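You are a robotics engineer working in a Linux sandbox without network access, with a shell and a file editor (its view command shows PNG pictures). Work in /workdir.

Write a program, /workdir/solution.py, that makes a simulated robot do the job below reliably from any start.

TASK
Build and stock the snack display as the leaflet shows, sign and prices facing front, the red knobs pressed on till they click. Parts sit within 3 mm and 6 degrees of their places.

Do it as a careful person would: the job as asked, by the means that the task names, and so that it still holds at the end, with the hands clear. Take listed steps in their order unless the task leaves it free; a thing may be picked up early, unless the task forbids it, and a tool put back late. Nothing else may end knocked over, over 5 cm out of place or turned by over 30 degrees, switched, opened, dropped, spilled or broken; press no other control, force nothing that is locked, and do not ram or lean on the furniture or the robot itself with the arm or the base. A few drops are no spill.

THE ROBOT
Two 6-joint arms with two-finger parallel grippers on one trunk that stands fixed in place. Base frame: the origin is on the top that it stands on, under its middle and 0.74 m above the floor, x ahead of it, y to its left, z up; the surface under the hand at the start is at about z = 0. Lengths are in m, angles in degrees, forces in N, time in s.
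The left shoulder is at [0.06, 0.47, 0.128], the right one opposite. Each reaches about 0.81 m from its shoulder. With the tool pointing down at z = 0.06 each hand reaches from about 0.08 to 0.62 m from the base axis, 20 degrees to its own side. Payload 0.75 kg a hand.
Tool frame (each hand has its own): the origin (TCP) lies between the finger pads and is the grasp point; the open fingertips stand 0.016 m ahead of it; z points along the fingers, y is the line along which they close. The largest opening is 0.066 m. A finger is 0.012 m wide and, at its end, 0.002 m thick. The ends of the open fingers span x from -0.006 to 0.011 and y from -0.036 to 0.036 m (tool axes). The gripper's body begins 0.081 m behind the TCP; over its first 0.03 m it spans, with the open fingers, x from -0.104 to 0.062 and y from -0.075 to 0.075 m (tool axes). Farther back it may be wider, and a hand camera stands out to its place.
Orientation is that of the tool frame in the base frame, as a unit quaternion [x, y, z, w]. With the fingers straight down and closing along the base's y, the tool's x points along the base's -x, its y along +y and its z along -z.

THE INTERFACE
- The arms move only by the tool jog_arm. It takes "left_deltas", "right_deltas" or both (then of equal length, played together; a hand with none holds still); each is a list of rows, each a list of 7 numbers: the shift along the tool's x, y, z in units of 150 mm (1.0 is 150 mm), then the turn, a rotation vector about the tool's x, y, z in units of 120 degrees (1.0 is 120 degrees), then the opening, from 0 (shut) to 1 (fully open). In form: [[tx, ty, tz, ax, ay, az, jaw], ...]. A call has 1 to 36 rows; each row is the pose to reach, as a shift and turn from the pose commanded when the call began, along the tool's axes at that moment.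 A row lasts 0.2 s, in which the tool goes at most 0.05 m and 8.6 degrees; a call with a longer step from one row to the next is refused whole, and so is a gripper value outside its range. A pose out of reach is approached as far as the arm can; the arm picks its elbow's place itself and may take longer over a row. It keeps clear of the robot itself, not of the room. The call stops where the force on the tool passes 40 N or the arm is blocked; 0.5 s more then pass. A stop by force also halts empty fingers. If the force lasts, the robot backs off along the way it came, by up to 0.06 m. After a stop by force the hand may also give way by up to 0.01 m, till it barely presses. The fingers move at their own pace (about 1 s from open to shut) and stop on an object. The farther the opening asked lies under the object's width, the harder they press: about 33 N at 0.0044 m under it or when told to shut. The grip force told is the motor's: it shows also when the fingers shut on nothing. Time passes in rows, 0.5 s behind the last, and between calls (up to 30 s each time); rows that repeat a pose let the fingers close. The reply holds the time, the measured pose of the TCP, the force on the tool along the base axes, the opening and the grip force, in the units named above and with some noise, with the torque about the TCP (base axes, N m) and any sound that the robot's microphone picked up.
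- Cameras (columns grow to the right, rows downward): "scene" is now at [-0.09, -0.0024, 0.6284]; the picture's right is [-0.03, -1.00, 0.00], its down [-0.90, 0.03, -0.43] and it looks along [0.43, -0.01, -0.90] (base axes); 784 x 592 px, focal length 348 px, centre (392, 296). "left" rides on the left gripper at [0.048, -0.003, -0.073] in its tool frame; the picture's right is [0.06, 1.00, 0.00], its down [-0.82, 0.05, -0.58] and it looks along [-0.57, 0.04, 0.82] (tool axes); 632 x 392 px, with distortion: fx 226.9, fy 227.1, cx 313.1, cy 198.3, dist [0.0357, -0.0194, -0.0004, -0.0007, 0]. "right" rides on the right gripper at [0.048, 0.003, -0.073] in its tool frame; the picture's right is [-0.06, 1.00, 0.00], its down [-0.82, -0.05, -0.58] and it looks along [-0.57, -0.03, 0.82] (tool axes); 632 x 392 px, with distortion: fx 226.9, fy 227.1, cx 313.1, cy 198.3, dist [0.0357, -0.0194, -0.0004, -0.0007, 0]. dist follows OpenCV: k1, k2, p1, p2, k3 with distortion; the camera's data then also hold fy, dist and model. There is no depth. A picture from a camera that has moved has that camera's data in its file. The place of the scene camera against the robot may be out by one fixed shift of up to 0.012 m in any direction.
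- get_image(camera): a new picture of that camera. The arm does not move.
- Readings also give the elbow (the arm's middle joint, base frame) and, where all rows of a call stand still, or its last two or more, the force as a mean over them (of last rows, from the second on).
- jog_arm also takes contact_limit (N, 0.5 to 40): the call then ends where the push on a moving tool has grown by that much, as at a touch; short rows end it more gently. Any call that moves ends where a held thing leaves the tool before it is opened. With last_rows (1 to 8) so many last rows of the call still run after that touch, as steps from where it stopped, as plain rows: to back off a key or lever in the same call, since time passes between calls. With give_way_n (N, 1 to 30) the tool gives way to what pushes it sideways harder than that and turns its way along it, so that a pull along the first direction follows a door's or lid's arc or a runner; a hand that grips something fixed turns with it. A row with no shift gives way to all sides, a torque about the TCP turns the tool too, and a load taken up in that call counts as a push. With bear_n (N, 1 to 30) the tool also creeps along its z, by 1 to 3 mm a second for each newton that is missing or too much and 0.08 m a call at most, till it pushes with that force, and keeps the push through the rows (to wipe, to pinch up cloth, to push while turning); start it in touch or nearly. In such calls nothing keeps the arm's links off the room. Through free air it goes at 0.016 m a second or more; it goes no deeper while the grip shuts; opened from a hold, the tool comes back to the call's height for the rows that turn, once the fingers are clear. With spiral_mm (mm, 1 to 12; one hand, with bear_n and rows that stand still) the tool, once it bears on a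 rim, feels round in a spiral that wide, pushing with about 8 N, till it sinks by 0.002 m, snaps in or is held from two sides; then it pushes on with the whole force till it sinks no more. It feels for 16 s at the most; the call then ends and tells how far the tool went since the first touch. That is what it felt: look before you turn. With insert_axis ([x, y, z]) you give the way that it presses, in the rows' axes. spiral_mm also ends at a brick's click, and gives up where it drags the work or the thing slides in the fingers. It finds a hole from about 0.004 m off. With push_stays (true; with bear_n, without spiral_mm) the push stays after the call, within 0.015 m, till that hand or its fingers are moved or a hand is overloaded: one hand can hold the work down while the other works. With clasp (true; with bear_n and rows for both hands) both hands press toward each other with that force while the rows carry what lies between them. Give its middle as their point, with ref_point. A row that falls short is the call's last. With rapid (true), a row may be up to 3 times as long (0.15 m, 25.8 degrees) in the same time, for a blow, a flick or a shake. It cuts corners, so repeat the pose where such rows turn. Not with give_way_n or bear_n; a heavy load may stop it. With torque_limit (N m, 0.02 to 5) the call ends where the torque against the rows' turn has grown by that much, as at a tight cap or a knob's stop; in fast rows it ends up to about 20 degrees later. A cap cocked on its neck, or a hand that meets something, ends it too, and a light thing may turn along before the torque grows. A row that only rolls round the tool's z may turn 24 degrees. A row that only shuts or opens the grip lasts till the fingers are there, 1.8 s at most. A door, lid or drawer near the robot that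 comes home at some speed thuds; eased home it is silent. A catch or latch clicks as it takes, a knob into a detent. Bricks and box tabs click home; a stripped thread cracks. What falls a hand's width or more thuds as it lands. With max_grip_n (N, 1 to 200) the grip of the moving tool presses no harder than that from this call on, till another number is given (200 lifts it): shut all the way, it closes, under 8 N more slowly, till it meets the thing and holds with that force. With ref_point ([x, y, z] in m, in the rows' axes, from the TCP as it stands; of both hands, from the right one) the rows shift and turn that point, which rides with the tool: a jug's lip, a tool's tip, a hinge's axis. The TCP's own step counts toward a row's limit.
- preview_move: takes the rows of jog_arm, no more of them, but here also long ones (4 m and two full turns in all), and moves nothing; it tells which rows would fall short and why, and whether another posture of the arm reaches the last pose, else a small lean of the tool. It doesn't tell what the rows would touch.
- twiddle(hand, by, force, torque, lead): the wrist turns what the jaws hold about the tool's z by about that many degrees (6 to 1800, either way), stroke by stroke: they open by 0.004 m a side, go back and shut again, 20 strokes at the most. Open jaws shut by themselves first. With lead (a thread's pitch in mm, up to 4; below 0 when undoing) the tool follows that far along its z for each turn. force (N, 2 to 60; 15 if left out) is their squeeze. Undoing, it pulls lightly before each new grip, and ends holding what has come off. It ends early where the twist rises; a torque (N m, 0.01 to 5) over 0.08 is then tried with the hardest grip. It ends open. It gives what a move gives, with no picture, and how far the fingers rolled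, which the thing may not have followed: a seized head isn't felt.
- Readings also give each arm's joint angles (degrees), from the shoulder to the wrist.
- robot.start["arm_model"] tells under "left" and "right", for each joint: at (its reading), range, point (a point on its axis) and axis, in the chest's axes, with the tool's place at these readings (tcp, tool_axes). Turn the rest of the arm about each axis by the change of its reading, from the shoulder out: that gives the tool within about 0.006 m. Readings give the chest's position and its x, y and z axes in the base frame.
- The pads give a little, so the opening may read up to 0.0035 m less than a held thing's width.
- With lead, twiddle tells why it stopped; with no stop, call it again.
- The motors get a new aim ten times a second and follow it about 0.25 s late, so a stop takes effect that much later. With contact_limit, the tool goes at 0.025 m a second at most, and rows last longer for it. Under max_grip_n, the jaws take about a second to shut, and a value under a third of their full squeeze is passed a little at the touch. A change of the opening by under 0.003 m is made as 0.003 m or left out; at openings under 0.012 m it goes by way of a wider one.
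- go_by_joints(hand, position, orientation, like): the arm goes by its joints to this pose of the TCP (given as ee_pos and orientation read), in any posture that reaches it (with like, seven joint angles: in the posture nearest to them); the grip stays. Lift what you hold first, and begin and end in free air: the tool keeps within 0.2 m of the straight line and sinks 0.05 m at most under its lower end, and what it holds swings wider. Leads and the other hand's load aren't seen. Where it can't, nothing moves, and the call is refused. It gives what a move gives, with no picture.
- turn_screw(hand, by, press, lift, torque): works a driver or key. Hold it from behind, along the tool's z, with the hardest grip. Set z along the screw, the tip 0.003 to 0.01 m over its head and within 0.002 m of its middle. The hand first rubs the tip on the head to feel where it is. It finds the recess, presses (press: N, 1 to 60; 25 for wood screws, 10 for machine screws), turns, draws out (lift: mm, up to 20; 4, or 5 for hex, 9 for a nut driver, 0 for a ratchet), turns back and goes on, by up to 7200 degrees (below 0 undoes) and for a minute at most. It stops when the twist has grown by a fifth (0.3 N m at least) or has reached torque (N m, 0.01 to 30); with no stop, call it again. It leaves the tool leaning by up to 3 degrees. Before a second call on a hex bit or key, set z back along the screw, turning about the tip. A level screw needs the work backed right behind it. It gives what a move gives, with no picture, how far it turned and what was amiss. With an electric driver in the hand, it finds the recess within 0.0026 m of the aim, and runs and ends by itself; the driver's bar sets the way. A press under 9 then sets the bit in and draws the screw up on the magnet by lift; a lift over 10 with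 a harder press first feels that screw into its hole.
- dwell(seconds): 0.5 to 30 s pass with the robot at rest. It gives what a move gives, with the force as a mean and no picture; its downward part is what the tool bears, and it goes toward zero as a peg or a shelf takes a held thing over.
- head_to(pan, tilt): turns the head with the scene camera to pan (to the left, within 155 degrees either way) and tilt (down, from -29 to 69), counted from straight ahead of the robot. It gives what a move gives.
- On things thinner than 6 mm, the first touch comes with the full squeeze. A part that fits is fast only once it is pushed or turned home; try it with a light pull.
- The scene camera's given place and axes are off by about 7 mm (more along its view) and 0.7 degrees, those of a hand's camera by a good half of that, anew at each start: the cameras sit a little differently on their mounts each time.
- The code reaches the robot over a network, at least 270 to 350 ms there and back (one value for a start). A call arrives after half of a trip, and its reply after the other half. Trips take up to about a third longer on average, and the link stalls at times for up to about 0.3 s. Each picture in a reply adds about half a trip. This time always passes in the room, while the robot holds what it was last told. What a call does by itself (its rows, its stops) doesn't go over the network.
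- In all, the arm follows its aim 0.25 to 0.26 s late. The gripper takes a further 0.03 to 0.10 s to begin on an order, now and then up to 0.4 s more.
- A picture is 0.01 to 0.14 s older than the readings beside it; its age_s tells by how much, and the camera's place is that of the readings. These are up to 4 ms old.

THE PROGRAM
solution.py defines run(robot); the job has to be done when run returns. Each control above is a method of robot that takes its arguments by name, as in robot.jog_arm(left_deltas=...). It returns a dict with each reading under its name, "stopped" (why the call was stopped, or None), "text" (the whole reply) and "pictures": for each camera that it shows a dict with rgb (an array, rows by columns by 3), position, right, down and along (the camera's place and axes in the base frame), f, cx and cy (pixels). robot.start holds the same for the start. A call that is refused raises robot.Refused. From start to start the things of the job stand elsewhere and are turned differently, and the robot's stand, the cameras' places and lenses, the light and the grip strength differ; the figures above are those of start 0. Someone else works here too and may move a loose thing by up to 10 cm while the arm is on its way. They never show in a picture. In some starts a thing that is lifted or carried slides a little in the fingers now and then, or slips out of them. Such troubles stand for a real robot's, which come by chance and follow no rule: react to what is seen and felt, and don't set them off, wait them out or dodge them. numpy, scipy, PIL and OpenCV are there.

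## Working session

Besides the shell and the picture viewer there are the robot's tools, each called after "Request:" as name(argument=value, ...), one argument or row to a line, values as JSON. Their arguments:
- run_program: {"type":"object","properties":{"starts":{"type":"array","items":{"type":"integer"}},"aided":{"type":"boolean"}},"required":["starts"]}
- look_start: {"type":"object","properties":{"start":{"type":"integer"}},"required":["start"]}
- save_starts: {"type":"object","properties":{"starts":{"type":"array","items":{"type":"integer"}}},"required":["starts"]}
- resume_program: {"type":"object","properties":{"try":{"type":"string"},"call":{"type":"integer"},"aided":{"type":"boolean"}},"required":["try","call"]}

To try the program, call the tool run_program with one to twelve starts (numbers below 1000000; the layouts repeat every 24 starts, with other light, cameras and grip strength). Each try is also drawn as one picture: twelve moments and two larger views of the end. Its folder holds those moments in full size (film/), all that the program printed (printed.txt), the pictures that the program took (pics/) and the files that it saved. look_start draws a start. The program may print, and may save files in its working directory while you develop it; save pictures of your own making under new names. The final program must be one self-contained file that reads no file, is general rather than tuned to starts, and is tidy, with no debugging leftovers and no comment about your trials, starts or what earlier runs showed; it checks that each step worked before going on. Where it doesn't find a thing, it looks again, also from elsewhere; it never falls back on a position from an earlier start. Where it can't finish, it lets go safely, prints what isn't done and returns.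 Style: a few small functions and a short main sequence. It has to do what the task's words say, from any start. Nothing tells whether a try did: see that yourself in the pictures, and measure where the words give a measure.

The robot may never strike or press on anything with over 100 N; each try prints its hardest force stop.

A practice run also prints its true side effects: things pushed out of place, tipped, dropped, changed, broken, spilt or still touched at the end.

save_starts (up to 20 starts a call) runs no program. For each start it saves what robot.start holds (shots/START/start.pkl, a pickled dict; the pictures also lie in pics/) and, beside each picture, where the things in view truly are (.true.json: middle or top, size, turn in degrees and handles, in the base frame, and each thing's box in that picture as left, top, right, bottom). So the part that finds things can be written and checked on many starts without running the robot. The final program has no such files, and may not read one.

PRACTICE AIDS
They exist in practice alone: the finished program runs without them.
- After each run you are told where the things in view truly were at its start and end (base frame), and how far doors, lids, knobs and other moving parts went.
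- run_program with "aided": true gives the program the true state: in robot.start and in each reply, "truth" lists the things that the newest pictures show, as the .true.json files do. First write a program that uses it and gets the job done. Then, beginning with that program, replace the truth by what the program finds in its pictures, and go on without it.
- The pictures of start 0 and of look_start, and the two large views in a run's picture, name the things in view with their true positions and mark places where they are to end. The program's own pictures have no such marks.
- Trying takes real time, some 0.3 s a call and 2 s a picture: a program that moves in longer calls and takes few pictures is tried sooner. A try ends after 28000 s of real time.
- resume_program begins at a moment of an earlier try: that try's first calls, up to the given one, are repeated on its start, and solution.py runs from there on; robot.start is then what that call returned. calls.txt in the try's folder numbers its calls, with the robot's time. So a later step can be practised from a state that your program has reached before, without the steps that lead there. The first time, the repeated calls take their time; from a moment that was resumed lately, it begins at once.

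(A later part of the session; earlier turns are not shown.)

View /workdir/runs/034_start5/film.png

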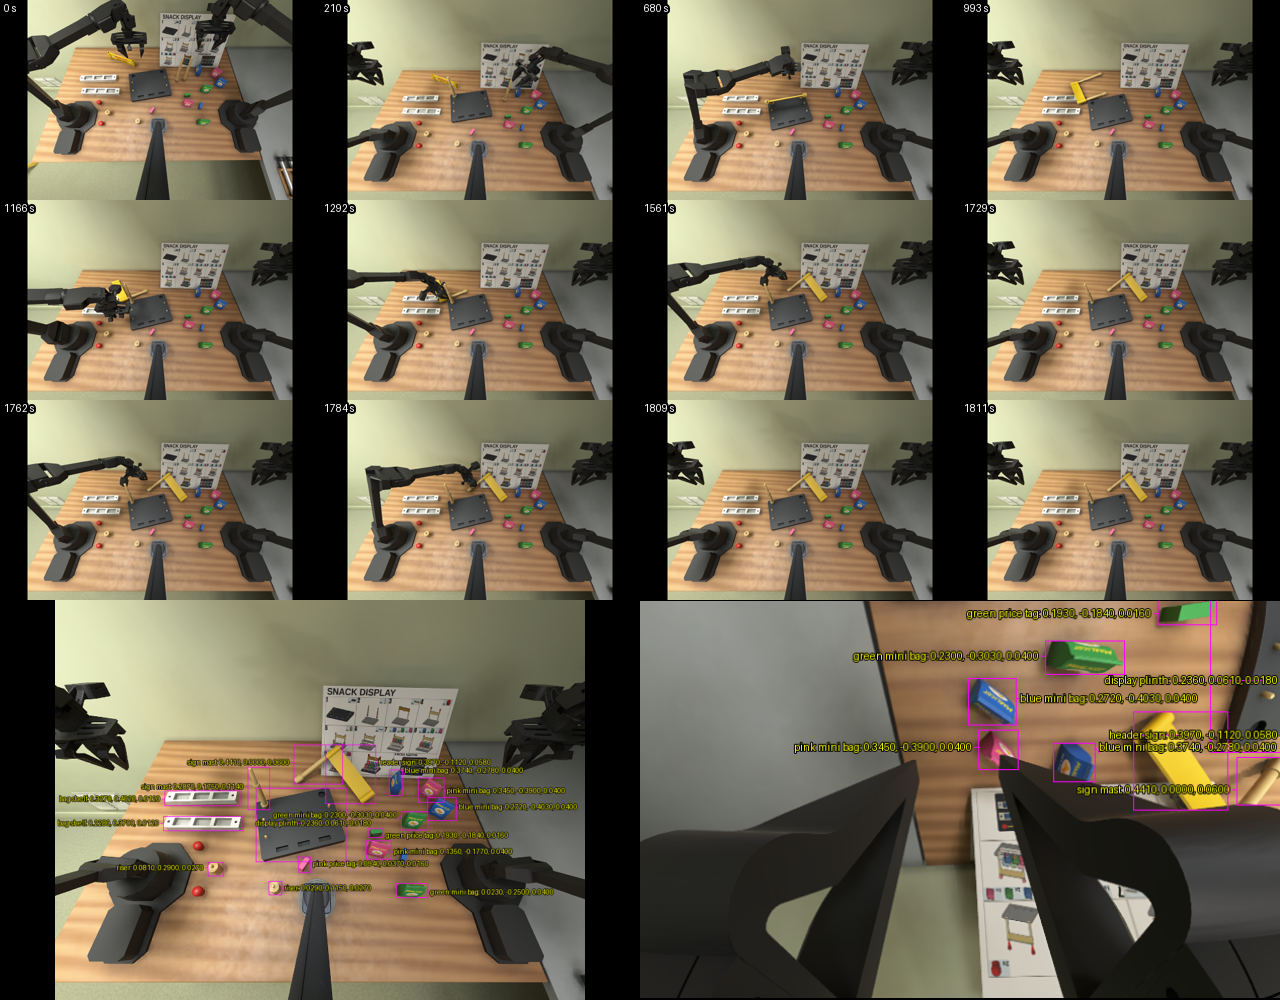

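```bash
cd /workdir && for s in 19 20; do echo "--- $s"; grep -v "grip \|approached\|vote .* tag" runs/034_start$s/log.txt | cut -c1-210 | awk '/DEV/{p=1} p' | head -52; done
```

```text
--- 19
 119  301.9 DEV wedge
 124  315.8    probed [-1.5, -3.0, 14.6, 25.0, -0.0, 0.0] F [-4.8, 4.5, -3.7] lined up False
 126  317.6    look plinth:ok(e0.85 p0.92 s0 n250 d0.6/0.2) header:ok(e0.71 p0.71 s1 n318 d0.6/0.7) mast:NO(e0.11 p0.00 s0 n102 d0.1/0.1) mast:unseen
 126  317.6    probed [0.7, -3.0, 7.4, 25.4, 0.3, 0.3] F [-4.0, 3.7, -3.2] lined up True
 126  317.6 glance
 127  317.6    look mast:NO(e0.18 p0.02 s0 n72 d0.4/0.0) mast:NO(e0.38 p0.77 s2 n62 d0.6/0.2)
 127  317.6 TROUBLE in follow : the left arm cannot reach that far
 127  317.6 recover
 128  323.3 glance
 129  323.3    look mast:NO(e0.20 p0.01 s1 n74 d0.5/0.1) mast:NO(e0.40 p0.77 s2 n63 d0.7/0.2)
 130  329.7 glance
 131  329.7    look mast:NO(e0.15 p0.00 s0 n78 d0.4/0.0)
 131  329.7 set down
 133  336.5    look header:ok(e0.79 p0.61 s2 n318 d0.6/0.6) mast:NO(e0.09 p0.34 s1 n91 d0.7/0.1)
 138  345.1    look header:ok(e0.62 p0.73 s0 n308 d0.5/0.6)
 138  345.1 glance
 139  345.1    look mast:NO(e0.16 p0.00 s1 n78 d0.5/0.0)
 139  345.1 RECHECK right mast 6
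 142  356.4    look plinth:ok(e0.88 p0.86 s2 n246 d1.7/0.4) mast:NO(e0.23 p0.17 s1 n189 d4.1/0.4)
 145  365.5    look plinth:ok(e0.83 p0.91 s4 n240 d1.5/0.1) mast:NO(e0.27 p0.28 s3 n141 d2.9/3.2)
 148  377.7    look plinth:ok(e0.83 p0.78 s3 n241 d1.0/0.3) mast:NO(e0.31 p0.75 s32 n86 d39.0/9.6) mast:NO(e0.24 p0.40 s4 n142 d0.8/0.2)
 148  377.7 TROUBLE in verify : the mast does not sit in its place
 148  377.7 recover
 148  377.7 glance
 149  377.7    look
 151  388.1 glance
 152  388.1    look
 152  388.1 search mast
 154  392.8    look mast:NO(e0.22 p0.08 s21 n141 d40.6/1.9)
 154  392.8    detect mast 0 [460.  -6.  85.] up [-0.   0.1  1. ]
 156  398.4    look mast:NO(e0.17 p0.14 s15 n130 d34.0/3.5)
 156  398.4    detect mast 0 [460.  -6.  85.] up [-0.   0.1  1. ]
 158  404.7    look mast:NO(e0.20 p0.25 s14 n127 d17.0/3.3)
 158  404.7    detect mast 0.62 [485.  -8.  33.] up [-0.  1. -0.]
 160  410.5    look mast:ok(e0.68 p0.36 s6 n157 d1.4/0.4)
 160  410.5    detect mast 0 [484.  -8.  32.] up [ 0.  1. -0.]
 162  419.2    look mast:ok(e0.60 p0.79 s9 n178 d2.5/0.6) mast:NO(e0.28 p0.29 s0 n117 d0.4/0.0)
 162  419.2    detect mast 0.85 [445.  -4.  33.] up [ 0.  1. -0.]
 165  434.2    look mast:ok(e0.80 p0.98 s2 n199 d0.7/0.2)
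 165  434.2    detect mast 0 [445.  -4.  32.] up [-0.  1. -0.]
 165  434.2 glance
 166  434.2    look
 166  434.2 ===== right mast
 166  434.2    sits [-22.4  66.9  24.4  90.9  -3.4  -3.3] False
 167  446.3 pick mast [445.  -4.  32.] left w18@9,133 lean70 cost5.6
 170  451.9    look mast:ok(e0.80 p0.97 s9 n194 d3.1/0.8)
 172  455.0    look mast:ok(e0.79 p0.91 s6 n218 d1.4/0.3)
 177  463.5    look mast:ok(e0.77 p0.95 s0 n202 d0.7/0.1)
 177  463.5    in hand [ 1.   0.1 -1.5 -0.  -0.2 -0. ]
 177  463.5 insert [-3.7  0.   8.3  0.  18.   0. ]
 180  474.4    look plinth:ok(e0.70 p1.00 s1 n86 d1.2/0.2) mast:okW(e0.85 p0.20 s1 n202 d4.0/0.4)
 180  474.4    probed [10.3, 16.8, 56.9, 0.8, 19.0, -0.0] F [-3.9, 8.1, -1.4] came over
--- 20
 121  308.8 DEV wedge
 126  321.2    probed [0.7, 6.0, 17.3, -15.6, 0.3, 0.5] F [-0.4, 0.1, 0.0] lined up False
 128  322.9    look plinth:ok(e0.84 p0.94 s1 n240 d0.7/0.1) header:ok(e0.83 p0.89 s4 n270 d1.3/1.5) mast:unseen mast:okW(e0.58 p0.46 s2 n15 d4.2/0.4)
 128  322.9    probed [2.2, 3.0, 8.2, -15.2, -1.0, 0.1] F [-0.8, 1.8, -1.4] lined up False
 130  326.2    look plinth:ok(e0.88 p0.88 s8 n240 d3.6/0.8) header:ok(e0.83 p0.90 s0 n270 d0.1/0.0) mast:ok(e0.81 p1.00 s2 n22 d1.3/0.2) mast:unseen
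 130  326.2    probed [-0.1, 5.2, 3.3, -14.2, -0.4, 0.1] F [0.2, -0.1, -0.5] lined up False
 132  329.0    look plinth:ok(e0.88 p0.87 s1 n244 d0.3/0.1) header:ok(e0.84 p0.91 s0 n270 d0.1/0.1) mast:ok(e0.90 p1.00 s0 n22 d0.2/0.0) mast:okW(e0.51 p0.63 s0 n14 d1.9/0.2)
 132  329.0    probed [0.7, 4.5, 3.0, -14.9, -0.2, -0.4] F [-0.8, 0.2, -1.8] lined up False
 132  329.0 glance
 133  329.0    look mast:NO(e0.14 p0.00 s0 n27 d0.2/0.0)
 139  337.9    look plinth:ok(e0.87 p0.56 s12 n199 d3.3/0.3) header:ok(e0.80 p0.87 s0 n269 d0.2/0.1) mast:unseen mast:okW(e0.59 p0.11 s1 n26 d2.8/0.7)
 139  337.9    roll [1.4,3.0,6.0] [0.5,0.0,0.0] [1.1,-2.0,-1.3] [1.5,-2.3,-5.9] [1.0,-1.4,-8.9]
 139  337.9    probed [3.4, 0.2, -5.9, 0.9, 0.3, -0.4] F [-2.6, 5.5, -3.8] rolled True
 141  340.9    look plinth:ok(e0.91 p0.98 s3 n199 d2.0/0.4) header:ok(e0.79 p0.90 s0 n269 d0.1/0.0) mast:unseen mast:ok(e0.66 p0.02 s0 n29 d0.5/0.3)
 143  345.9    look plinth:ok(e0.91 p0.93 s1 n212 d0.5/0.1) header:ok(e0.79 p0.88 s0 n263 d0.0/0.1) mast:unseen mast:ok(e0.58 p0.17 s5 n53 d4.1/0.7)
 143  345.9    probed [0.9, -3.4, -64.1, 0.9, -0.4, -0.6] F [-0.1, -2.7, 0.8] sunk True
 143  345.9 leave; in hand [ 4.8  0.1  1.8 -0.1 -7.   0.1]
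 146  351.3    look plinth:ok(e0.89 p0.97 s5 n224 d0.6/0.8) header:ok(e0.78 p0.61 s20 n272 d6.7/7.2) mast:NO(e0.16 p0.46 s0 n81 d0.4/0.0)
 146  351.3    sits [ 0.5 -2.8 -5.2  2.3  7.   0.8] False
 148  355.1    look plinth:ok(e0.89 p0.93 s1 n258 d1.2/0.2) header:ok(e0.75 p0.35 s6 n232 d12.9/12.2) mast:NO(e0.29 p0.27 s3 n61 d0.3/0.4)
 148  355.1    sits [ 5.3 -5.2  6.6 -1.7 18.4  1.2] False
 151  363.5    look plinth:ok(e0.87 p0.96 s1 n252 d0.9/0.2) header:okW(e0.58 p0.87 s6 n143 d8.9/31.5) mast:NO(e0.31 p0.64 s0 n54 d0.5/0.0)
 151  363.5    sits [ 13.   -2.7   6.  -10.7 -11.9   3.9] False
 151  363.5    sits [ 13.   -2.7   6.  -10.7 -11.9   3.9] False
 151  363.5 TROUBLE in verify : the header does not sit in its place
 151  363.5 recover
 151  363.5 glance
 152  363.5    look header:NO(e0.25 p0.68 s21 n163 d10.0/9.4) mast:NO(e0.21 p0.43 s1 n58 d0.8/0.2) mast:NO(e0.16 p0.03 s0 n47 d0.2/0.1)
 152  363.5    detect header 0.54 [321. 137.  50.] up [0. 0. 1.]
 153  371.8 glance
 154  371.8    look mast:NO(e0.21 p0.36 s1 n66 d0.7/0.1) mast:NO(e0.22 p0.07 s0 n66 d0.2/0.2)
 154  371.8 search header
 156  376.5    look header:NO(e0.03 p0.00 s1 n467 d0.5/0.0)
 156  376.5    detect header 0 [321. 137.  50.] up [ 0. -0.  1.]
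 158  381.5    look header:NO(e0.02 p0.00 s1 n396 d0.5/0.1)
 158  381.5    detect header 0 [321. 137.  50.] up [ 0. -0.  1.]
 160  385.5    look header:NO(e0.02 p0.00 s1 n464 d0.5/0.1) mast:NO(e0.15 p0.05 s0 n89 d0.7/0.1)
 160  385.5    detect header 0 [321. 137.  50.] up [ 0. -0.  1.]
 162  393.1    look header:unseen
 162  393.1    detect header 0 [321. 137.  50.] up [ 0. -0.  1.]
 164  397.9    look header:NO(e0.31 p0.93 s0 n100 d0.3/0.1) mast:NO(e0.25 p0.57 s1 n107 d0.8/0.3) mast:NO(e0.12 p0.07 s9 n171 d4.0/0.8)
 164  397.9    detect header 0 [321. 137.  50.] up [ 0. -0.  1.]
 166  405.5    look header:unseen
 166  405.5    detect header 0 [321. 137.  50.] up [ 0. -0.  1.]
 169  414.2    look header:NO(e0.07 p0.00 s0 n177 d0.1/0.0)
 169  414.2    detect header 0 [321. 137.  50.] up [ 0. -0.  1.]
 172  423.5    look header:unseen
 172  423.5    detect header 0 [321. 137.  50.] up [ 0. -0.  1.]
 174  427.8    look header:NO(e0.09 p0.00 s0 n104 d0.4/0.0)
 174  427.8    detect header 0 [321. 137.  50.] up [ 0. -0.  1.]
 177  435.4    look header:unseen
 177  435.4    detect header 0 [321. 137.  50.] up [ 0. -0.  1.]
```

```bash
cd /workdir && for s in 14; do echo "--- $s"; grep -v "look\|grip \|approached\|vote .* tag" runs/034_start$s/log.txt | cut -c1-170 | awk '/DEV/{p=1} p' | head -90; done; sed -n 225,410p src/e_world.py
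```

```text
--- 14
 128  334.2 DEV drop, gap 0.014627191918906478
 132  347.1 TROUBLE in install : DEV dropped the header
 132  347.1 recover
 132  347.1 glance
 133  347.1    detect header 0.63 [556. 338.  11.] up [0. 1. 0.]
 134  356.5 glance
 135  356.5 search header
 137  360.7    vote header 1.5  
 137  360.7    detect header 0 [555. 338.  11.] up [ 0. -1.  0.]
 139  366.0    vote header 1.16  
 139  366.0    detect header 0 [555. 339.  11.] up [ 0. -1.  0.]
 141  373.4    vote header 0.84  
 141  373.4    detect header 0 [556. 339.  11.] up [ 0. -1.  0.]
 144  383.9    vote header 1.17  
 144  383.9    detect header 0 [556. 339.  11.] up [ 0. -1.  0.]
 144  383.9 glance
 145  383.9 ===== header
 145  383.9    sits [-336.9   37.2 -139.6  -85.2  -33.1   33.2] False
 145  383.9 pick header [556. 339.  11.] left w55@0,28 lean0 cost12.8
 154  407.4    in hand [ 0.4  0.7  0.1 -0.4  0.1 -0.1]
 154  407.4 insert [ 0.  -3.5  7.2 25.5  0.   0. ]
 157  420.1    probed [-16.7, 9.4, 27.5, 29.9, 1.2, -0.0] F [0.4, 0.5, 0.1] came over
 158  423.2    probed [2.1, -5.0, 6.2, 25.3, 0.9, 0.0] F [2.1, -5.5, -2.4] lined up False
 160  424.9    probed [1.4, -5.3, 3.6, 25.4, 0.1, -0.4] F [2.5, -5.7, -3.3] lined up False
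 162  427.7    probed [1.6, -3.9, 5.4, 25.3, -0.1, -0.4] F [2.7, -5.3, -2.8] lined up False
 164  430.6    probed [0.7, -5.2, 5.7, 25.1, 0.2, 0.1] F [3.1, -6.1, -2.0] lined up False
 170  439.0    roll [0.6,-2.1,0.6] [1.4,-2.0,0.6] [0.8,0.0,-0.3] [1.1,-0.1,-0.8] [0.4,-1.2,-1.2]
 170  439.0    probed [1.9, -2.8, -1.9, 0.4, -1.7, -0.6] F [-0.6, 0.1, -0.9] rolled False
 172  445.2    probed [-0.7, -4.3, 21.3, 25.8, -0.6, 0.0] F [3.0, -5.4, -2.5] lined up False
 174  446.8    probed [-0.9, -4.6, 11.4, 25.6, -0.2, 0.5] F [1.4, -3.9, -0.6] lined up False
 176  449.4    probed [-0.0, -4.7, 0.5, 25.0, 0.4, -0.4] F [1.8, -3.6, -1.6] lined up False
 178  452.3    probed [1.7, -4.4, 7.6, 25.5, 0.2, -0.1] F [1.7, -3.9, -2.0] lined up True
 178  452.3 glance
 184  461.0    roll [2.2,-2.4,-0.1] [0.3,-1.8,0.1] [-0.2,-0.8,0.3] [-1.6,-0.7,0.5]
 184  461.0    probed [0.8, -2.7, 0.2, 6.0, -0.2, -0.6] F [-0.8, -0.4, -0.1] rolled False
 185  465.9    probed [-1.7, 1.5, 14.4, -25.8, 0.0, 0.2] F [4.2, -7.7, 1.5] lined up False
 187  467.6    probed [1.2, 3.1, 11.7, -25.3, -0.3, 0.1] F [2.6, -5.7, 1.1] lined up False
 189  470.3    probed [1.5, 2.3, 2.6, -25.8, 0.4, -0.2] F [3.1, -8.1, 1.0] lined up False
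 191  473.4    probed [0.5, 3.6, 1.3, -25.6, 0.6, -0.2] F [4.4, -7.9, 1.2] lined up False
 191  473.4 glance
 197  482.0    roll [0.1,2.0,-0.0] [-0.3,1.4,0.6] [-1.2,-0.3,-1.6] [-2.3,-0.8,2.7]
 197  482.0    probed [-2.0, -1.7, 1.2, -5.0, 0.0, 0.3] F [0.3, -0.9, 1.9] rolled False
 198  487.2    probed [-1.4, 3.2, 20.1, -25.3, -0.5, 0.0] F [4.9, -6.6, 2.2] lined up False
 200  488.9    probed [0.6, 2.2, 9.2, -25.5, 0.0, -0.4] F [3.6, -6.5, 0.8] lined up False
 202  491.9    probed [0.9, 1.4, 6.4, -25.4, 0.3, -0.3] F [3.6, -6.0, 0.1] lined up False
 204  494.6    probed [0.0, 3.9, 4.6, -25.7, 0.1, -0.1] F [3.7, -6.8, 0.9] lined up False
 204  494.6 glance
 210  503.2    roll [1.5,2.7,-1.1] [1.1,0.9,-2.1] [-0.3,-1.0,-4.8] [-0.8,-1.6,-0.4]
 210  503.2    probed [-0.6, -1.6, -0.2, -5.2, -0.5, 0.5] F [0.0, -1.1, 1.5] rolled False
 211  507.6    probed [-1.6, -4.7, 22.7, 16.0, -0.4, -0.1] F [2.0, -4.8, -1.4] lined up False
 213  509.4    probed [-0.4, -6.5, 9.4, 15.2, -0.2, -0.4] F [1.0, -3.1, 0.5] lined up False
 215  512.3    probed [0.6, -4.2, 0.5, 14.7, 0.7, -0.3] F [-1.9, 4.5, -1.1] lined up False
 217  515.4    probed [1.3, -3.3, 5.9, 15.4, -0.2, -0.1] F [1.7, -3.0, 0.1] lined up True
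 217  515.4 glance
 223  523.0    roll [1.4,-1.9,0.5] [1.4,-0.7,0.1] [1.4,-0.4,0.1] [1.8,-0.5,0.3]
 223  523.0    probed [2.7, -2.1, -0.5, 3.8, -0.1, -0.7] F [0.8, -1.7, 1.8] rolled False
 224  527.0    probed [-0.1, -4.1, 15.0, 15.1, -0.0, -0.0] F [0.9, -1.6, -1.0] lined up False
 226  528.6    probed [0.5, -6.7, 7.2, 15.4, -0.1, -0.1] F [1.4, -3.8, -0.9] lined up False
 228  531.5    probed [1.0, -4.5, 0.8, 14.8, 0.1, -0.5] F [1.9, -4.9, -1.7] lined up False
 230  534.6    probed [-0.0, -4.3, 4.6, 15.2, -0.0, 0.1] F [0.8, -1.5, -0.2] lined up True
 230  534.6 glance
 236  542.3    roll [1.6,-0.9,-0.3] [2.1,-0.0,-0.2] [2.3,1.7,-0.0] [0.1,0.5,-0.0]
 236  542.3    probed [2.1, -2.0, -1.0, 3.6, -0.1, -0.7] F [3.0, -5.8, 2.7] rolled False
 237  547.0    probed [0.6, -3.2, 15.2, 25.3, 0.1, 0.1] F [1.7, -5.1, -2.0] lined up False
 239  548.6    probed [-1.1, -3.2, 6.7, 25.3, 0.3, 0.3] F [2.3, -4.6, -0.9] lined up True
 239  548.6 glance
 245  556.9    roll [1.5,-3.7,0.3] [0.8,-0.2,0.8] [0.3,0.9,1.0] [0.7,1.4,1.3]
 245  556.9    probed [3.2, -2.7, 1.5, 6.7, 0.2, -0.3] F [-0.2, 0.6, 1.6] rolled False
 246  561.2    probed [-1.6, -1.4, 14.8, 25.2, 0.1, 0.2] F [3.1, -6.4, -2.5] lined up False
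 248  562.9    probed [0.1, -3.3, 9.7, 25.3, 0.1, 0.8] F [2.7, -4.9, -1.1] lined up False
 250  565.7    probed [1.3, -5.0, 1.9, 25.1, 0.6, -0.0] F [2.2, -5.8, -1.6] lined up False
 252  568.6    probed [0.6, -3.2, 0.3, 24.8, 0.4, -0.4] F [2.7, -6.7, -3.9] lined up False
 252  568.6 glance
 258  576.8    roll [1.4,-2.0,1.2] [0.2,-1.6,1.6] [-0.4,0.3,0.3] [0.1,0.6,-0.3]
 258  576.8    probed [0.6, -0.3, -1.1, 5.9, 0.4, 0.0] F [-1.3, -0.9, -1.3] rolled False
 258  576.8 TROUBLE in run : the header does not go in
 258  576.8 recover
 259  580.4 glance
 261  588.1 glance
 262  588.1 set down
 269  603.4 glance
 270  603.4 ===== header
 270  603.4    sits [-414.5   27.3 -138.8  -35.6 -105.9  105.8] False
 270  603.4 pick header [509. 420.  11.] left w55@-2,28 lean-48 cost12.8
 277  623.1 TROUBLE in pick : the header is not where it was
 277  623.1 recover
 277  623.1 glance
 278  623.1    detect header 0.63 [521. 359.  11.] up [-0.  1.  0.]
 279  633.9 glance
 280  633.9 search header
    def pixels(sheets, points):
        x, y, turn, lean, width = sheets.T
        T = inv(picture.camera.pose()) @ shift(x, y) @ spin(Z, turn - 90 * DEG) @ spin(X, -lean)
        return picture.project(carry(T, width[:, None, None] * np.c_[points[:, 0], 0 * points[:, 0], points[:, 1] + 0.355]))

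    def whiteness(sheets, *rings):
        at = pixels(sheets, np.vstack(rings))
        return np.where(picture.shows(at), lookup(white, at), 0.4).mean(1)

    def ring(grown):
        corners = rect(1 + 2 * grown, 0.71 + 2 * grown)
        return np.linspace(corners, np.roll(corners, 1, 0), 14).reshape(-1, 2)

    white = picture.tint('white').copy()
    for part in world.known():
        erase(white, picture, part.hulls(), 0.4 * (part is not world.plinth))
    usual, leeway = np.array([0.5, 0, 0, 30 * DEG, 0.41]), np.array([0.08, 0.3, 5 * DEG, 4 * DEG, 0.015])
    mean, spread = np.zeros(5), np.eye(5)
    for band in np.geomspace(0.12, 0.012, 10):
        cloud = RANDOM.multivariate_normal(mean, spread, 1500, method='cholesky')
        sheets = usual + cloud * leeway
        marks = whiteness(sheets, ring(-band), ring(-band / 2), ring(-0.15)) - whiteness(sheets, ring(band / 2), ring(band))
        best = cloud[np.argsort(0.004 * (cloud ** 2).sum(1) - marks)[:50]]
        mean, spread = best.mean(0), 1.5 * np.cov(best.T) + 0.1 * spread
    if marks.max() < 0.25:
        return None
    sheet = usual + mean * leeway
    return pixels(sheet[None], np.array([[-0.5, -0.355], [0.5, -0.355]]))[0], sheet[3]


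def leaflet_block(world):
    """The pose and block that hold the leaning leaflet."""
    foot, lean = world.leaflet
    left, right = on_table(world.cameras['scene'].view, foot)
    T = shift(*(left + right) / 2) @ spin(Z, np.arctan2(*(right - left)[1::-1])) @ spin(X, 3 * DEG - lean)
    return T, block(norm(right - left) / MM + 16, 150, -5, 320, y=72)


def find_wall(picture):
    """The pixel straight ahead where the table ends at the wall."""
    ahead, aside = np.meshgrid(np.arange(0.5, 0.9, 0.002), np.linspace(-0.5, 0.5, 51))
    pixels = picture.project(carry(inv(picture.camera.pose()), np.stack([ahead, aside, 0 * ahead], -1)))
    return pixels[len(pixels) // 2, np.cumsum(lookup(picture.tint('table'), pixels).mean(0) - 0.15).argmax()]


def wall_block(world):
    return shift(*on_table(world.cameras['scene'].view, world.wall[None])[0]), block(400, 2000, 0, 1000, x=195)


def free_table(world, step):
    """A grid over the table top."""
    grid = np.stack(np.meshgrid(np.arange(-0.08, 0.72, step), np.arange(-0.62, 0.62, step), [0]), -1).reshape(-1, 3)
    if world.leaflet:
        T, b = leaflet_block(world)
        local = carry(inv(T), grid)
        grid = grid[(abs(local[:, X]) > b[3] + 0.2 * local[:, Y]) | (local[:, Y] < -0.012)]
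    return grid


def likely_poses(picture, evidence, shape, rest, grid):
    """The places and turns on the table in which the shape, resting in a given way, covers the most evidence."""
    M, rest, found, chosen = inv(picture.camera.pose()), lay(shape, rest), [], []
    samples = shape.points[RANDOM.choice(len(shape.points), 60)] * 0.85 + shape.middle * 0.15
    evidence = evidence - 0.8 * cv2.blur(evidence.clip(0), (int(1500 * np.ptp(shape.corners, axis=0)[Y]) + 15,) * 2)
    middles = picture.project(carry(M, grid + carry(rest, shape.middle[None])))
    near = lookup(cv2.dilate(cv2.blur(evidence, (3, 3)), np.ones((9, 9))), middles[:len(middles) // 2 * 2].reshape(2, -1, 2)).ravel() > 0.2
    places = RANDOM.permutation(grid[:len(near)][near & picture.shows(middles[:len(near)])])[:2500]
    turns = np.arange(0, (1, 360, 180)[shape.turns if rest[Z, Z] > 0.9 else 1], 10) * DEG
    for T in spin(Z, turns) @ rest if len(places) else ():
        pixels = picture.project(carry(M, places[:, None] + carry(T, samples)))
        marks = (lookup(evidence, pixels) * picture.shows(pixels)).mean(1)
        found += [(marks[i], shift(*places[i]) @ T) for i in np.argsort(-marks)[:60]]
    for mark, T in sorted(found, key=lambda entry: -entry[0]):
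        if mark < 0.02 or len(chosen) == 6:
            break
        if all(norm(carry(T, shape.middle[None]) - carry(U, shape.middle[None])) > 0.018
               or norm(step_of(inv(U) @ T)[3:]) > 25 * DEG for U in chosen):
            chosen.append(T)
    return chosen if rest[Z, Z] > 0.9 else chosen[:4] + [T @ inv(rest) @ spin(Z, np.pi) @ rest for T in chosen[:4]]


def erase(image, picture, hulls, value=0):
    for hull in hulls:
        ring = cv2.convexHull(picture.project(carry(inv(picture.camera.pose()), hull)).round().astype(np.int32))
        cv2.fillConvexPoly(image, ring, value)
        cv2.polylines(image, [ring], True, value, 3)


def ground(world, points):
    """The height of the table or of the plinth under points."""
    over = abs(carry(inv(world.plinth.pose()), points)[:, :2]) < world.plinth.shape.blocks[0, 3:5]
    return over.all(1) * world.plinth.known * PLATE * MM


def unexplained(world, picture, part):
    """How much each pixel looks like the part, and is not taken up by another part or by the leaflet's paper."""
    evidence = (picture.tint(part.colour) - picture.tint('table')).clip(0)
    for other in world.known([part]):
        if not part.doubted or part.colour in LOOK_ALIKES.get(other.colour, [other.colour]):
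            erase(evidence, picture, other.hulls())
    if world.leaflet and part.colour == 'white':
        T, b = leaflet_block(world)
        erase(evidence, picture, [carry(T, np.array([(x, 0, z) for x in (-b[3], b[3]) for z in (0, 2 * b[5])]))])
    return evidence


def resting_poses(world, picture, evidence, part):
    """Where the part may stand on the table or on the plinth; a doubted part may have tipped over."""
    grid = free_table(world, 0.008 if part is world.plinth else 0.004)
    if part.known and not (part.doubted and picture.camera.parent):
        grid = grid[norm(grid - part.middle() * [1, 1, 0]) < 0.14]
    if part is not world.plinth:
        grid[:, Z] = ground(world, grid)
    against = (picture.tint(part.colour) - picture.tint('table')).clip(None, 0)
    for rest in RESTING[part.kind][:None if part.doubted else 1]:
        for T in likely_poses(picture, evidence + against, part.shape, rest, grid):
            yield T @ spin(Z, np.pi * (part is world.plinth and part.known and T[:3, X] @ part.pose()[:3, X] < 0))


def leaning_poses(picture, evidence, shape):
    """Poses, turned any way, in which the shape reaches as far to all sides as one of the largest blots of evidence does."""
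    patches = cv2.morphologyEx(np.uint8(evidence > 0.5), cv2.MORPH_CLOSE, np.ones((7, 7)))
    _, labels, sizes, middles = cv2.connectedComponentsWithStats(patches)
    turns, compass = motion(np.c_[np.zeros((4000, 3)), Rotation.random(4000, RANDOM).as_rotvec()]), disc(1, corners=16)
    corners = carry(turns, shape.corners[::1 + len(shape.corners) // 120] - shape.middle)
    for blot in 1 + np.argsort(-sizes[1:, -1])[:min(3, np.sum(sizes[1:, -1] > 200))]:
        reach = (np.argwhere(labels == blot)[:, ::-1] @ compass.T).max(0)
        pixels, depths = np.tile(middles[blot], (len(turns), 1)), np.full((len(turns), 1), 0.25)
        for _ in range(4):
            at = np.c_[(pixels - picture.centre) / picture.focal, np.ones(len(turns))] * depths
            misses = (picture.project(corners + at[:, None]) @ compass.T).max(1) - reach
            pixels, depths = pixels - misses @ compass / 8, depths * (1 + misses.mean(1, keepdims=True) / reach.mean())
        poses = picture.camera.pose() @ shift(*at.T) @ turns @ shift(*-shape.middle)
        costs = abs(misses).mean(1) / reach.mean() + (abs(carry(poses, shape.outline)[..., Z].min(1) - 0.015) - 0.03).clip(0) * 5
        for _ in range(8):
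            if costs[k := costs.argmin()] < 0.12:
                yield poses[k]
            costs[(poses[:, :3, Z] @ poses[k, :3, Z] > 0.93) & (abs(poses[:, :3, X] @ poses[k, :3, X]) > 0.93 * bool(shape.turns))] = np.inf


def sightings(world, picture, part):
    """Fits of the part to what is unexplained in a picture, each with a mark; a doubted part may lean on something."""
    evidence, screens = unexplained(world, picture, part), world.screens(picture, part, np.inf)
    C, _, shaky = world.belief.relation(picture.camera, None)
    guesses = [(T, doubt(4, 1, 0.4, 7), 1) for T in resting_poses(world, picture, evidence, part)]
    if part.doubted and picture.camera.parent and part is not world.plinth:
        guesses += [(T, doubt(5, 5, 8, 8), 0.9) for T in leaning_poses(picture, evidence, part.shape)]
    for T, cov, odds in guesses:
        A, B = adjoint(inv(T) @ shift(*carry(T, part.shape.middle[None])[0])), adjoint(inv(T) @ C)
        fit = Fit(picture, part.shape, part.colour, inv(C) @ T, A @ cov @ A.T + B @ shaky @ B.T / 2, screens, 200)
        if fit.count and fit.outline.outer.any():
            fresh = lookup(evidence, (fit.outline.pixels - 2 * fit.outline.normals)[None])[0][fit.outline.outer].mean()
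            yield odds * fit.edges * min(1, 1.5 * fresh) * min(1, 0.4 + fit.shown), fit, odds < 1


def lay_near(world, part, T):
    """The resting pose nearest to T."""
    rest = min((lay(part.shape, R) for R in RESTING[part.kind]), key=lambda R: norm(R[Z, :3] - T[Z, :3]))
    turn, middle = T[:3, :3] @ rest[:3, :3].T, carry(T, part.shape.middle[None])
    height = 0 if part is world.plinth else ground(world, middle)[0]
    return shift(*middle[0, :2], height) @ spin(Z, np.arctan2(turn[Y, X], turn[X, X])) @ rest


def detect(world, picture, part, least=0.45):
    """Looks for a part anywhere on the table, and tells how clear the find is. A part thought to be in the same place is not."""
    found = [entry for entry in sightings(world, picture, part) if entry[0] >= least]
    if not found:
        return 0
    mark, fit, leans = max(found, key=lambda entry: entry[0] + 0.12 * np.log(entry[1].count))
    T = picture.camera.pose() @ fit.pose
    part.stand(T if leans else lay_near(world, part, T), doubt(30, 15, 10, 20) if leans else doubt(30, 0.2, 0.15, 20))
    world.accept(picture, part, retarget(fit, inv(picture.camera.pose()) @ part.pose()))
    room = Room([(part.pose(), b) for b in part.shape.blocks])
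    for other in world.loose():
        if other not in (part, world.plinth) and room.gaps(carry(other.pose(), other.shape.points)).min() < -5 * MM:
            other.known = False
    world.rearranged = True
    return mark


def retarget(fit, M):
    """States a fit's finding relative to another prior pose."""
    fit.pull = fit.pull - fit.information @ (fit.step - step_of(inv(M) @ fit.pose))
    return fit
```

```bash
cd /workdir; grep -v "grip \|approached\|vote .* tag\|lined up" runs/034_start19/log.txt | cut -c1-200 | awk '$1>=180 && $1<=300' | head -70; echo; grep -A1 "glance" runs/034_start14/log.txt | awk '$1>=170 && $1<=262' | grep look | cut -c1-150
```

```text
 180  474.4    look plinth:ok(e0.70 p1.00 s1 n86 d1.2/0.2) mast:okW(e0.85 p0.20 s1 n202 d4.0/0.4)
 180  474.4    probed [10.3, 16.8, 56.9, 0.8, 19.0, -0.0] F [-3.9, 8.1, -1.4] came over
 183  480.0    look plinth:ok(e0.78 p0.94 s0 n56 d0.4/0.1) mast:ok(e0.83 p0.08 s0 n202 d0.3/0.1)
 185  482.7    look plinth:ok(e0.76 p0.92 s0 n59 d0.2/0.0) mast:ok(e0.80 p0.04 s0 n201 d0.1/0.0)
 191  490.5    look plinth:ok(e0.84 p0.92 s1 n50 d0.4/0.2) mast:ok(e0.84 p0.02 s1 n188 d0.5/0.3)
 191  490.5    roll [-2.1,0.7,6.2] [-1.0,-0.4,1.2] [1.2,0.0,-1.6] [0.4,0.4,-2.9] [-0.1,0.7,-6.5]
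 191  490.5    probed [0.5, 0.7, -6.6, 0.5, -0.8, -0.0] F [3.6, -7.2, -1.7] rolled True
 193  493.0    look plinth:ok(e0.84 p0.91 s1 n50 d0.3/0.1) mast:ok(e0.85 p0.03 s0 n189 d0.0/0.0)
 195  495.7    look plinth:ok(e0.79 p0.96 s0 n57 d0.5/0.1) mast:ok(e0.83 p0.02 s0 n190 d0.1/0.0)
 195  495.7    probed [1.9, 1.0, -3.6, 0.4, -1.3, 0.3] F [-2.8, 4.6, 0.5] sunk False
 198  502.5    look plinth:ok(e0.84 p0.98 s0 n56 d0.4/0.1) mast:ok(e0.86 p0.05 s0 n201 d0.3/0.0)
 200  505.2    look plinth:ok(e0.89 p0.99 s1 n45 d0.4/0.1) mast:ok(e0.86 p0.06 s0 n201 d0.1/0.0)
 202  508.0    look plinth:ok(e0.89 p0.98 s0 n60 d0.2/0.0) mast:ok(e0.82 p0.04 s0 n201 d0.0/0.0)
 208  515.4    look plinth:ok(e0.80 p0.93 s1 n56 d0.7/0.2) mast:ok(e0.83 p0.02 s1 n189 d1.2/0.5)
 208  515.4    roll [-0.3,-2.8,-0.1] [-0.7,1.1,0.8] [-1.3,2.2,-1.6] [-1.3,3.5,-2.1] [-1.6,5.2,-3.1]
 208  515.4    probed [-1.2, 3.9, -3.2, 1.0, 0.2, -0.2] F [3.5, -5.8, 6.7] rolled False
 211  522.0    look plinth:ok(e0.86 p0.97 s0 n55 d0.5/0.0) mast:ok(e0.86 p0.04 s0 n201 d0.3/0.1)
 213  524.9    look plinth:ok(e0.84 p0.97 s0 n54 d0.1/0.0) mast:ok(e0.87 p0.04 s0 n202 d0.1/0.0)
 215  527.7    look plinth:ok(e0.82 p0.95 s0 n53 d0.3/0.1) mast:ok(e0.88 p0.05 s0 n202 d0.1/0.0)
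 221  535.7    look plinth:ok(e0.82 p0.89 s0 n51 d0.6/0.1) mast:ok(e0.86 p0.02 s0 n190 d0.3/0.1)
 221  535.7    roll [-0.8,-2.4,-3.1] [1.1,-0.2,-0.1] [1.3,1.9,-3.6] [0.2,1.6,-5.8] [-0.3,2.0,-8.8]
 221  535.7    probed [-0.1, 1.7, -8.5, 0.5, -0.3, 0.3] F [4.8, -6.0, -2.1] rolled True
 223  538.9    look plinth:ok(e0.79 p0.87 s0 n50 d0.1/0.1) mast:ok(e0.84 p0.02 s0 n190 d0.5/0.2)
 223  538.9    probed [0.5, 0.8, -9.7, 0.5, -0.6, 0.3] F [0.2, -1.0, -0.6] sunk True
 223  538.9 leave; in hand [-0.9  2.2 -5.5  0.9  0.4 -0.1]
 226  543.5    look plinth:ok(e0.87 p0.95 s1 n114 d0.4/0.2) mast:ok(e0.77 p0.33 s0 n200 d0.8/0.3)
 226  543.5    sits [-0.1  0.5 -0.7  0.1  0.1 -0. ] True
 226  543.5 ===== prepare
 226  543.5    leaflet ([0.548, -0.014, 0.547, -0.442], 30) wall 0.727
 226  543.5 glance
 227  543.5    look
 227  543.5 ===== header
 227  543.5    sits [-156.2   48.1 -151.3    0.    -0.     8.8] False
 227  543.5 pick header [530. 219.  28.] left w6@-35,40 lean-30 cost3.2
 231  577.0    look header:ok(e0.84 p0.93 s3 n224 d1.5/0.1)
 233  580.4    look header:ok(e0.81 p0.95 s5 n265 d1.2/0.1)
 237  588.0    look header:ok(e0.76 p0.91 s1 n220 d0.5/0.3)
 237  588.0    in hand [ 0.   0.2 -0.1 -0.  -0.   0.3]
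 237  588.0 insert [ 0.  -3.5  7.2 25.5  0.   0. ]
 239  595.1    look plinth:ok(e0.92 p0.97 s2 n171 d1.2/0.2) header:ok(e0.74 p0.96 s0 n196 d0.2/0.1) mast:ok(e0.70 p1.00 s3 n144 d0.6/0.4) mast:unseen
 239  595.1    probed [40.3, -3.3, 60.0, 29.8, 0.8, 0.5] F [1.1, -1.3, 0.8] came over
 242  601.4    look plinth:ok(e0.94 p0.98 s0 n201 d0.3/0.0) header:ok(e0.77 p0.96 s1 n222 d0.2/0.2) mast:ok(e0.75 p1.00 s0 n73 d0.4/0.1) mast:unseen
 248  610.0    look plinth:ok(e0.93 p1.00 s1 n131 d0.8/0.1) header:ok(e0.75 p0.96 s0 n222 d0.2/0.1) mast:ok(e0.86 p1.00 s0 n27 d0.1/0.0) mast:unseen
 248  610.0    roll [0.1,-1.8,2.9] [-0.3,-0.6,1.2] [-1.0,1.9,-1.3] [-1.0,0.9,-5.3] [-1.0,1.0,-8.1]
 248  610.0    probed [-2.2, 1.6, -8.0, -0.5, -0.0, -0.3] F [-7.2, 5.1, -4.3] rolled True
 250  613.3    look plinth:ok(e0.91 p0.99 s0 n149 d0.3/0.1) header:ok(e0.72 p0.98 s0 n221 d0.2/0.1) mast:ok(e0.80 p0.99 s0 n25 d0.2/0.1) mast:unseen
 252  618.3    look plinth:ok(e0.94 p0.94 s0 n167 d0.3/0.1) header:okW(e0.70 p0.96 s0 n160 d2.9/3.9) mast:okW(e0.75 p1.00 s1 n32 d1.3/0.5) mast:ok(e0.61 p0.23 s2 n23 d1.5/0.2)
 252  618.3    probed [0.7, 0.5, -61.7, 0.8, 2.5, -0.1] F [6.3, -4.0, 8.3] sunk False
 256  630.0    look plinth:ok(e0.90 p0.93 s1 n191 d0.8/0.1) header:okW(e0.72 p0.85 s0 n168 d2.2/3.1) mast:okW(e0.59 p1.00 s0 n17 d2.0/0.2) mast:unseen
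 256  630.0 glance
 257  630.0    look
 263  640.7    look plinth:ok(e0.92 p0.97 s1 n75 d1.3/0.2) header:ok(e0.71 p0.91 s15 n183 d2.1/2.9) mast:unseen mast:unseen
 263  640.7    roll [-1.2,-1.5,4.0] [1.0,-1.4,1.3] [1.9,0.9,1.3] [2.5,0.9,-1.3] [2.4,0.0,-5.3]
 263  640.7    probed [2.5, 0.4, -4.2, -0.4, -3.5, -0.4] F [-7.2, 3.7, -2.4] rolled False
 267  648.9    look plinth:ok(e0.93 p1.00 s0 n145 d0.5/0.1) header:ok(e0.76 p0.90 s1 n186 d0.2/0.4) mast:ok(e0.71 p1.00 s1 n33 d0.5/0.2) mast:unseen
 269  652.2    look plinth:ok(e0.92 p1.00 s1 n142 d0.5/0.0) header:ok(e0.74 p0.89 s0 n186 d0.0/0.1) mast:ok(e0.65 p1.00 s0 n37 d0.2/0.1) mast:unseen
 271  655.6    look plinth:ok(e0.90 p1.00 s1 n141 d0.4/0.1) header:ok(e0.74 p0.86 s0 n200 d0.1/0.2) mast:ok(e0.61 p1.00 s0 n39 d0.1/0.1) mast:unseen
 271  655.6 glance
 272  655.6    look
 278  665.8    look plinth:ok(e0.93 p1.00 s1 n99 d0.6/0.2) header:ok(e0.73 p0.90 s0 n199 d0.1/0.1) mast:unseen mast:unseen
 278  665.8    roll [-0.5,-2.9,6.2] [0.1,0.6,-0.3] [0.1,1.3,-2.3] [0.6,0.2,-4.0] [-0.2,0.7,-7.8]
 278  665.8    probed [-0.8, 1.0, -7.8, 0.3, -0.2, -0.3] F [-6.4, 4.6, -4.3] rolled True
 280  669.8    look plinth:ok(e0.93 p1.00 s0 n104 d0.2/0.0) header:ok(e0.75 p0.91 s0 n198 d0.1/0.0) mast:unseen mast:unseen
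 282  674.1    look plinth:ok(e0.92 p0.95 s0 n118 d0.4/0.1) header:okWW(e0.69 p0.84 s0 n144 d2.5/3.6) mast:okW(e0.75 p1.00 s1 n17 d2.7/0.2) mast:unseen
 282  674.1    probed [0.7, -0.3, -62.3, 0.6, 2.7, 0.3] F [6.1, -4.6, 7.2] sunk False
 286  685.4    look plinth:ok(e0.93 p1.00 s0 n119 d0.4/0.1) header:ok(e0.65 p0.76 s6 n154 d1.3/1.8) mast:unseen mast:unseen
 286  685.4 glance
 287  685.4    look
 293  695.2    look plinth:ok(e0.93 p0.99 s4 n45 d1.2/0.2) header:ok(e0.63 p0.81 s0 n154 d0.1/0.1) mast:unseen mast:unseen
 293  695.2    roll [-2.1,-2.6,7.3] [0.8,-0.0,0.5] [0.5,1.7,-2.4] [1.0,1.3,-5.3] [1.1,0.6,-8.8]

 179  452.3    look
 192  473.4    look
 205  494.6    look
 218  515.4    look
 231  534.6    look
 240  548.6    look
 253  568.6    look
 260  580.4    look
 262  588.1    look
```

```bash
cd /workdir && sed -n 55,200p src/e_world.py
```

```text
        super().__init__(belief, parent, self.nominal, cov)
        self.view, self.gains = View(data, self), []


class World:
    def __init__(self, joints, pictures):
        self.belief = belief = Filter()
        self.tools = {side: Tool(belief, side, joints[side]) for side in SIDES}
        self.widths = dict.fromkeys(SIDES, OPENING)
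        self.cameras = {side: Camera(belief, tool, pictures[side], doubt(3, 4, 0.4, 0.4)) for side, tool in self.tools.items()}
        self.cameras['scene'] = Camera(belief, None, pictures['scene'], doubt(8, 10, 0.7, 0.7))
        self.parts = [Part(belief, *entry) for entry in KIT]
        self.plinth, self.leaflet, self.wall, self.rearranged = self.parts[0], None, None, False

    def known(self, but=()):
        return [part for part in self.parts if part.known and part not in but]

    def loose(self):
        return [part for part in self.known() if not part.parent]

    def floor(self):
        """The height that hands have to travel at, as parts not yet found may stand anywhere."""
        return max([0.075] + [part.shape.corners[:, Z].max() for part in self.parts if not part.known])

    def picture(self, name, data):
        camera = self.cameras[name]
        picture = Picture(data, camera)
        if camera.parent:
            camera.parent.move_to(inverse(name, pose_of_picture(data) @ inv(camera.nominal)))
        else:
            camera.local, camera.nominal = pose_of_picture(data) @ inv(camera.nominal) @ camera.local, pose_of_picture(data)
            self.cover_robot(picture)
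        return picture

    def align_camera(self, picture):
        """Finds how a hand's camera sits on its mount, from the outline of the fingers."""
        tool = picture.camera.parent
        M, rows, cov = self.belief.relation(tool, picture.camera)
        fit = Fit(picture, fingers(self.widths[tool.side]), 'dark', M, cov + doubt(1.5, 1.5, 0.2, 0.2))
        if fit.count and fit.edges > 0.7:
            damping = np.linalg.inv(np.eye(6) + fit.information @ doubt(0.5, 0.5, 0.5, 0.5))
            self.belief.update(rows, damping @ fit.information, damping @ fit.pull)

    def cover_robot(self, picture):
        """Marks the pixels of the scene picture that the robot may fill."""
        M = inv(picture.camera.pose())
        for side, tool in self.tools.items():
            middles, radii = arm_balls(side, tool.q, self.widths[side])
            for seen, radius in zip(carry(M, middles), radii):
                if seen[Z] > 0.1:
                    cv2.circle(picture.covered, picture.project(seen).astype(int), int(picture.focal * (radius + 0.012) / seen[Z]), 1, -1)
        for x, y, _, dx, dy, dz, radius in np.delete(BODY_BLOCKS, 1, 0):
            corners = faces_of(prism(rect(2 * dx, 2 * dy, x, y, radius) / MM, 0, 2 * dz / MM))[0].reshape(-1, 3)
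            cv2.fillConvexPoly(picture.covered, cv2.convexHull(picture.project(carry(M, corners)).astype(np.int32)), 1)

    def screens(self, picture, part, reach=0.4):
        """The convex solids that may stand between the camera and a part."""
        C, found = picture.camera.pose(), []
        for other in self.known([part]):
            N = inv(other.pose()) @ C
            if norm(other.middle() - part.middle()) < reach:
                axes = np.vstack([np.eye(3), -np.eye(3)])
                found += [(np.c_[axes, axes @ b[:3] + np.tile(b[3:6], 2)], N, -0.4 * MM) for b in other.shape.blocks]
        tool = picture.camera.parent
        if tool:
            found += [(planes, picture.camera.local, 0.7 * MM) for planes in fingers(self.widths[tool.side], True).planes]
        return found

    def outline(self, view, part):
        return Outline(view, part.shape, inv(view.camera.pose()) @ part.pose(), self.screens(view, part))

    def sight(self, side, T, parts, points):
        """How much of the parts a hand's camera would see around each of the points, with the hand at T."""
        tool = self.tools[side]
        here, tool.q = tool.q, tool.reading_for(T)
        seen = np.vstack([carry(part.pose(), self.outline(self.cameras[side].view, part).points) for part in parts])
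        tool.q = here
        return np.exp(-norm(seen - points[:, None]) / (35 * MM)).sum(1)

    def fit(self, picture, part):
        M, _, cov = self.belief.relation(part, picture.camera)
        return Fit(picture, part.shape, part.colour, M, cov, self.screens(picture, part))

    def thorough_fit(self, picture, part):
        """Allows that the part has slid, in the fingers or on the table, or that the hand is off, where that fits much better."""
        fit, tool = self.fit(picture, part), picture.camera.parent
        if part.parent is tool:
            excuses = [(part, SLIP, tool.pose()), (part, 4 * SLIP, tool.pose())]
        else:
            excuses = [(tool, doubt(2, 2, 0.5, 0.5), tool.pose())]
            if not part.parent and part is not self.plinth and fit.shown > 0.5:
                excuses.append((part, doubt(5, 0, 0, 10), shift(*part.middle())))
        for frame, cov, axes in excuses:
            if fit.merit < 0.74:
                before = self.belief.cov.copy()
                frame.loosen(cov, axes)
                if (wider := self.fit(picture, part)).merit > fit.merit + 0.07:
                    fit = wider
                else:
                    self.belief.cov = before
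        return fit

    def accept(self, picture, part, fit):
        self.belief.update(self.belief.relation(part, picture.camera)[1], fit.information, fit.pull)
        if part.kind in PRINTS and not part.parent and picture.camera.parent:
            self.read(picture, part)

    def ink(self, picture, part, T):
        """How much more ink the face in view has where the print would be than where it would not, with the part at T."""
        M, (y, *patches), inks = inv(picture.camera.pose()) @ T, PRINTS[part.kind], []
        for xs, zs in patches:
            seen = carry(M, np.stack(np.meshgrid(xs, np.sign(inv(M)[Y, 3]) * y, zs), -1).reshape(-1, 3) * MM)
            shown = picture.shows(picture.project(seen))
            for planes, N, margin in self.screens(picture, part):
                shown &= ~behind(planes, N[:3, 3], carry(N, seen), margin + 2 * MM)
            if shown.mean() < 0.6:
                return np.nan
            inks.append(np.log(lookup(picture.rgb, picture.project(seen[shown])[None])[0].mean(0) + 8) @ INKS[part.colour])
        return inks[0] - inks[1]

    def read(self, picture, part):
        """Counts a vote on which face is the printed one; a part that has had a fall may also be upside down."""
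        eye, inverted = (inv(part.pose()) @ picture.camera.pose())[:3, 3], shift(*2 * part.shape.middle) @ spin(Y, np.pi)
        squareness, ink = abs(unit(eye - part.shape.middle)[Y]), self.ink(picture, part, part.pose())
        if squareness < 0.25 or np.isnan(ink):
            return
        if part.maybe_inverted and (other := self.ink(picture, part, part.pose() @ inverted)) > max(ink, 0.13):
            part.turn(inverted)
            ink = other
        part.maybe_inverted &= ink < 0.13
        part.print_votes -= np.sign(eye[Y]) * np.clip(ink / 0.09 - 1, -1, 1) * min(0.16 * squareness / (eye @ eye), 1.5)
        if part.print_votes < 0:
            part.print_votes *= -1
            part.turn(spin(Z, np.pi))

    def track(self, picture, subjects=()):
        """Fits the known parts in view; tells for each whether it is there, or leaves it out where the picture cannot tell."""
        views, verdicts = [], {}
        for part in self.known():
            outline = self.outline(picture, part)
            if len(outline) > 15 and (part in subjects or len(outline) > min(0.3 * outline.whole, 80)):
                views.append((len(outline) * (2 if part in subjects else 1), part))
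        parts = [part for _, part in sorted(views, key=lambda view: -view[0])]
        parts = [part for k, part in enumerate(parts) if k < 8 or part in subjects or not picture.camera.parent]
        for part in parts + [part for part in parts if part in subjects]:
            if not verdicts.get(part) and (verdict := self.confirm(picture, part, part in subjects and picture.camera.parent)) is not None:
```

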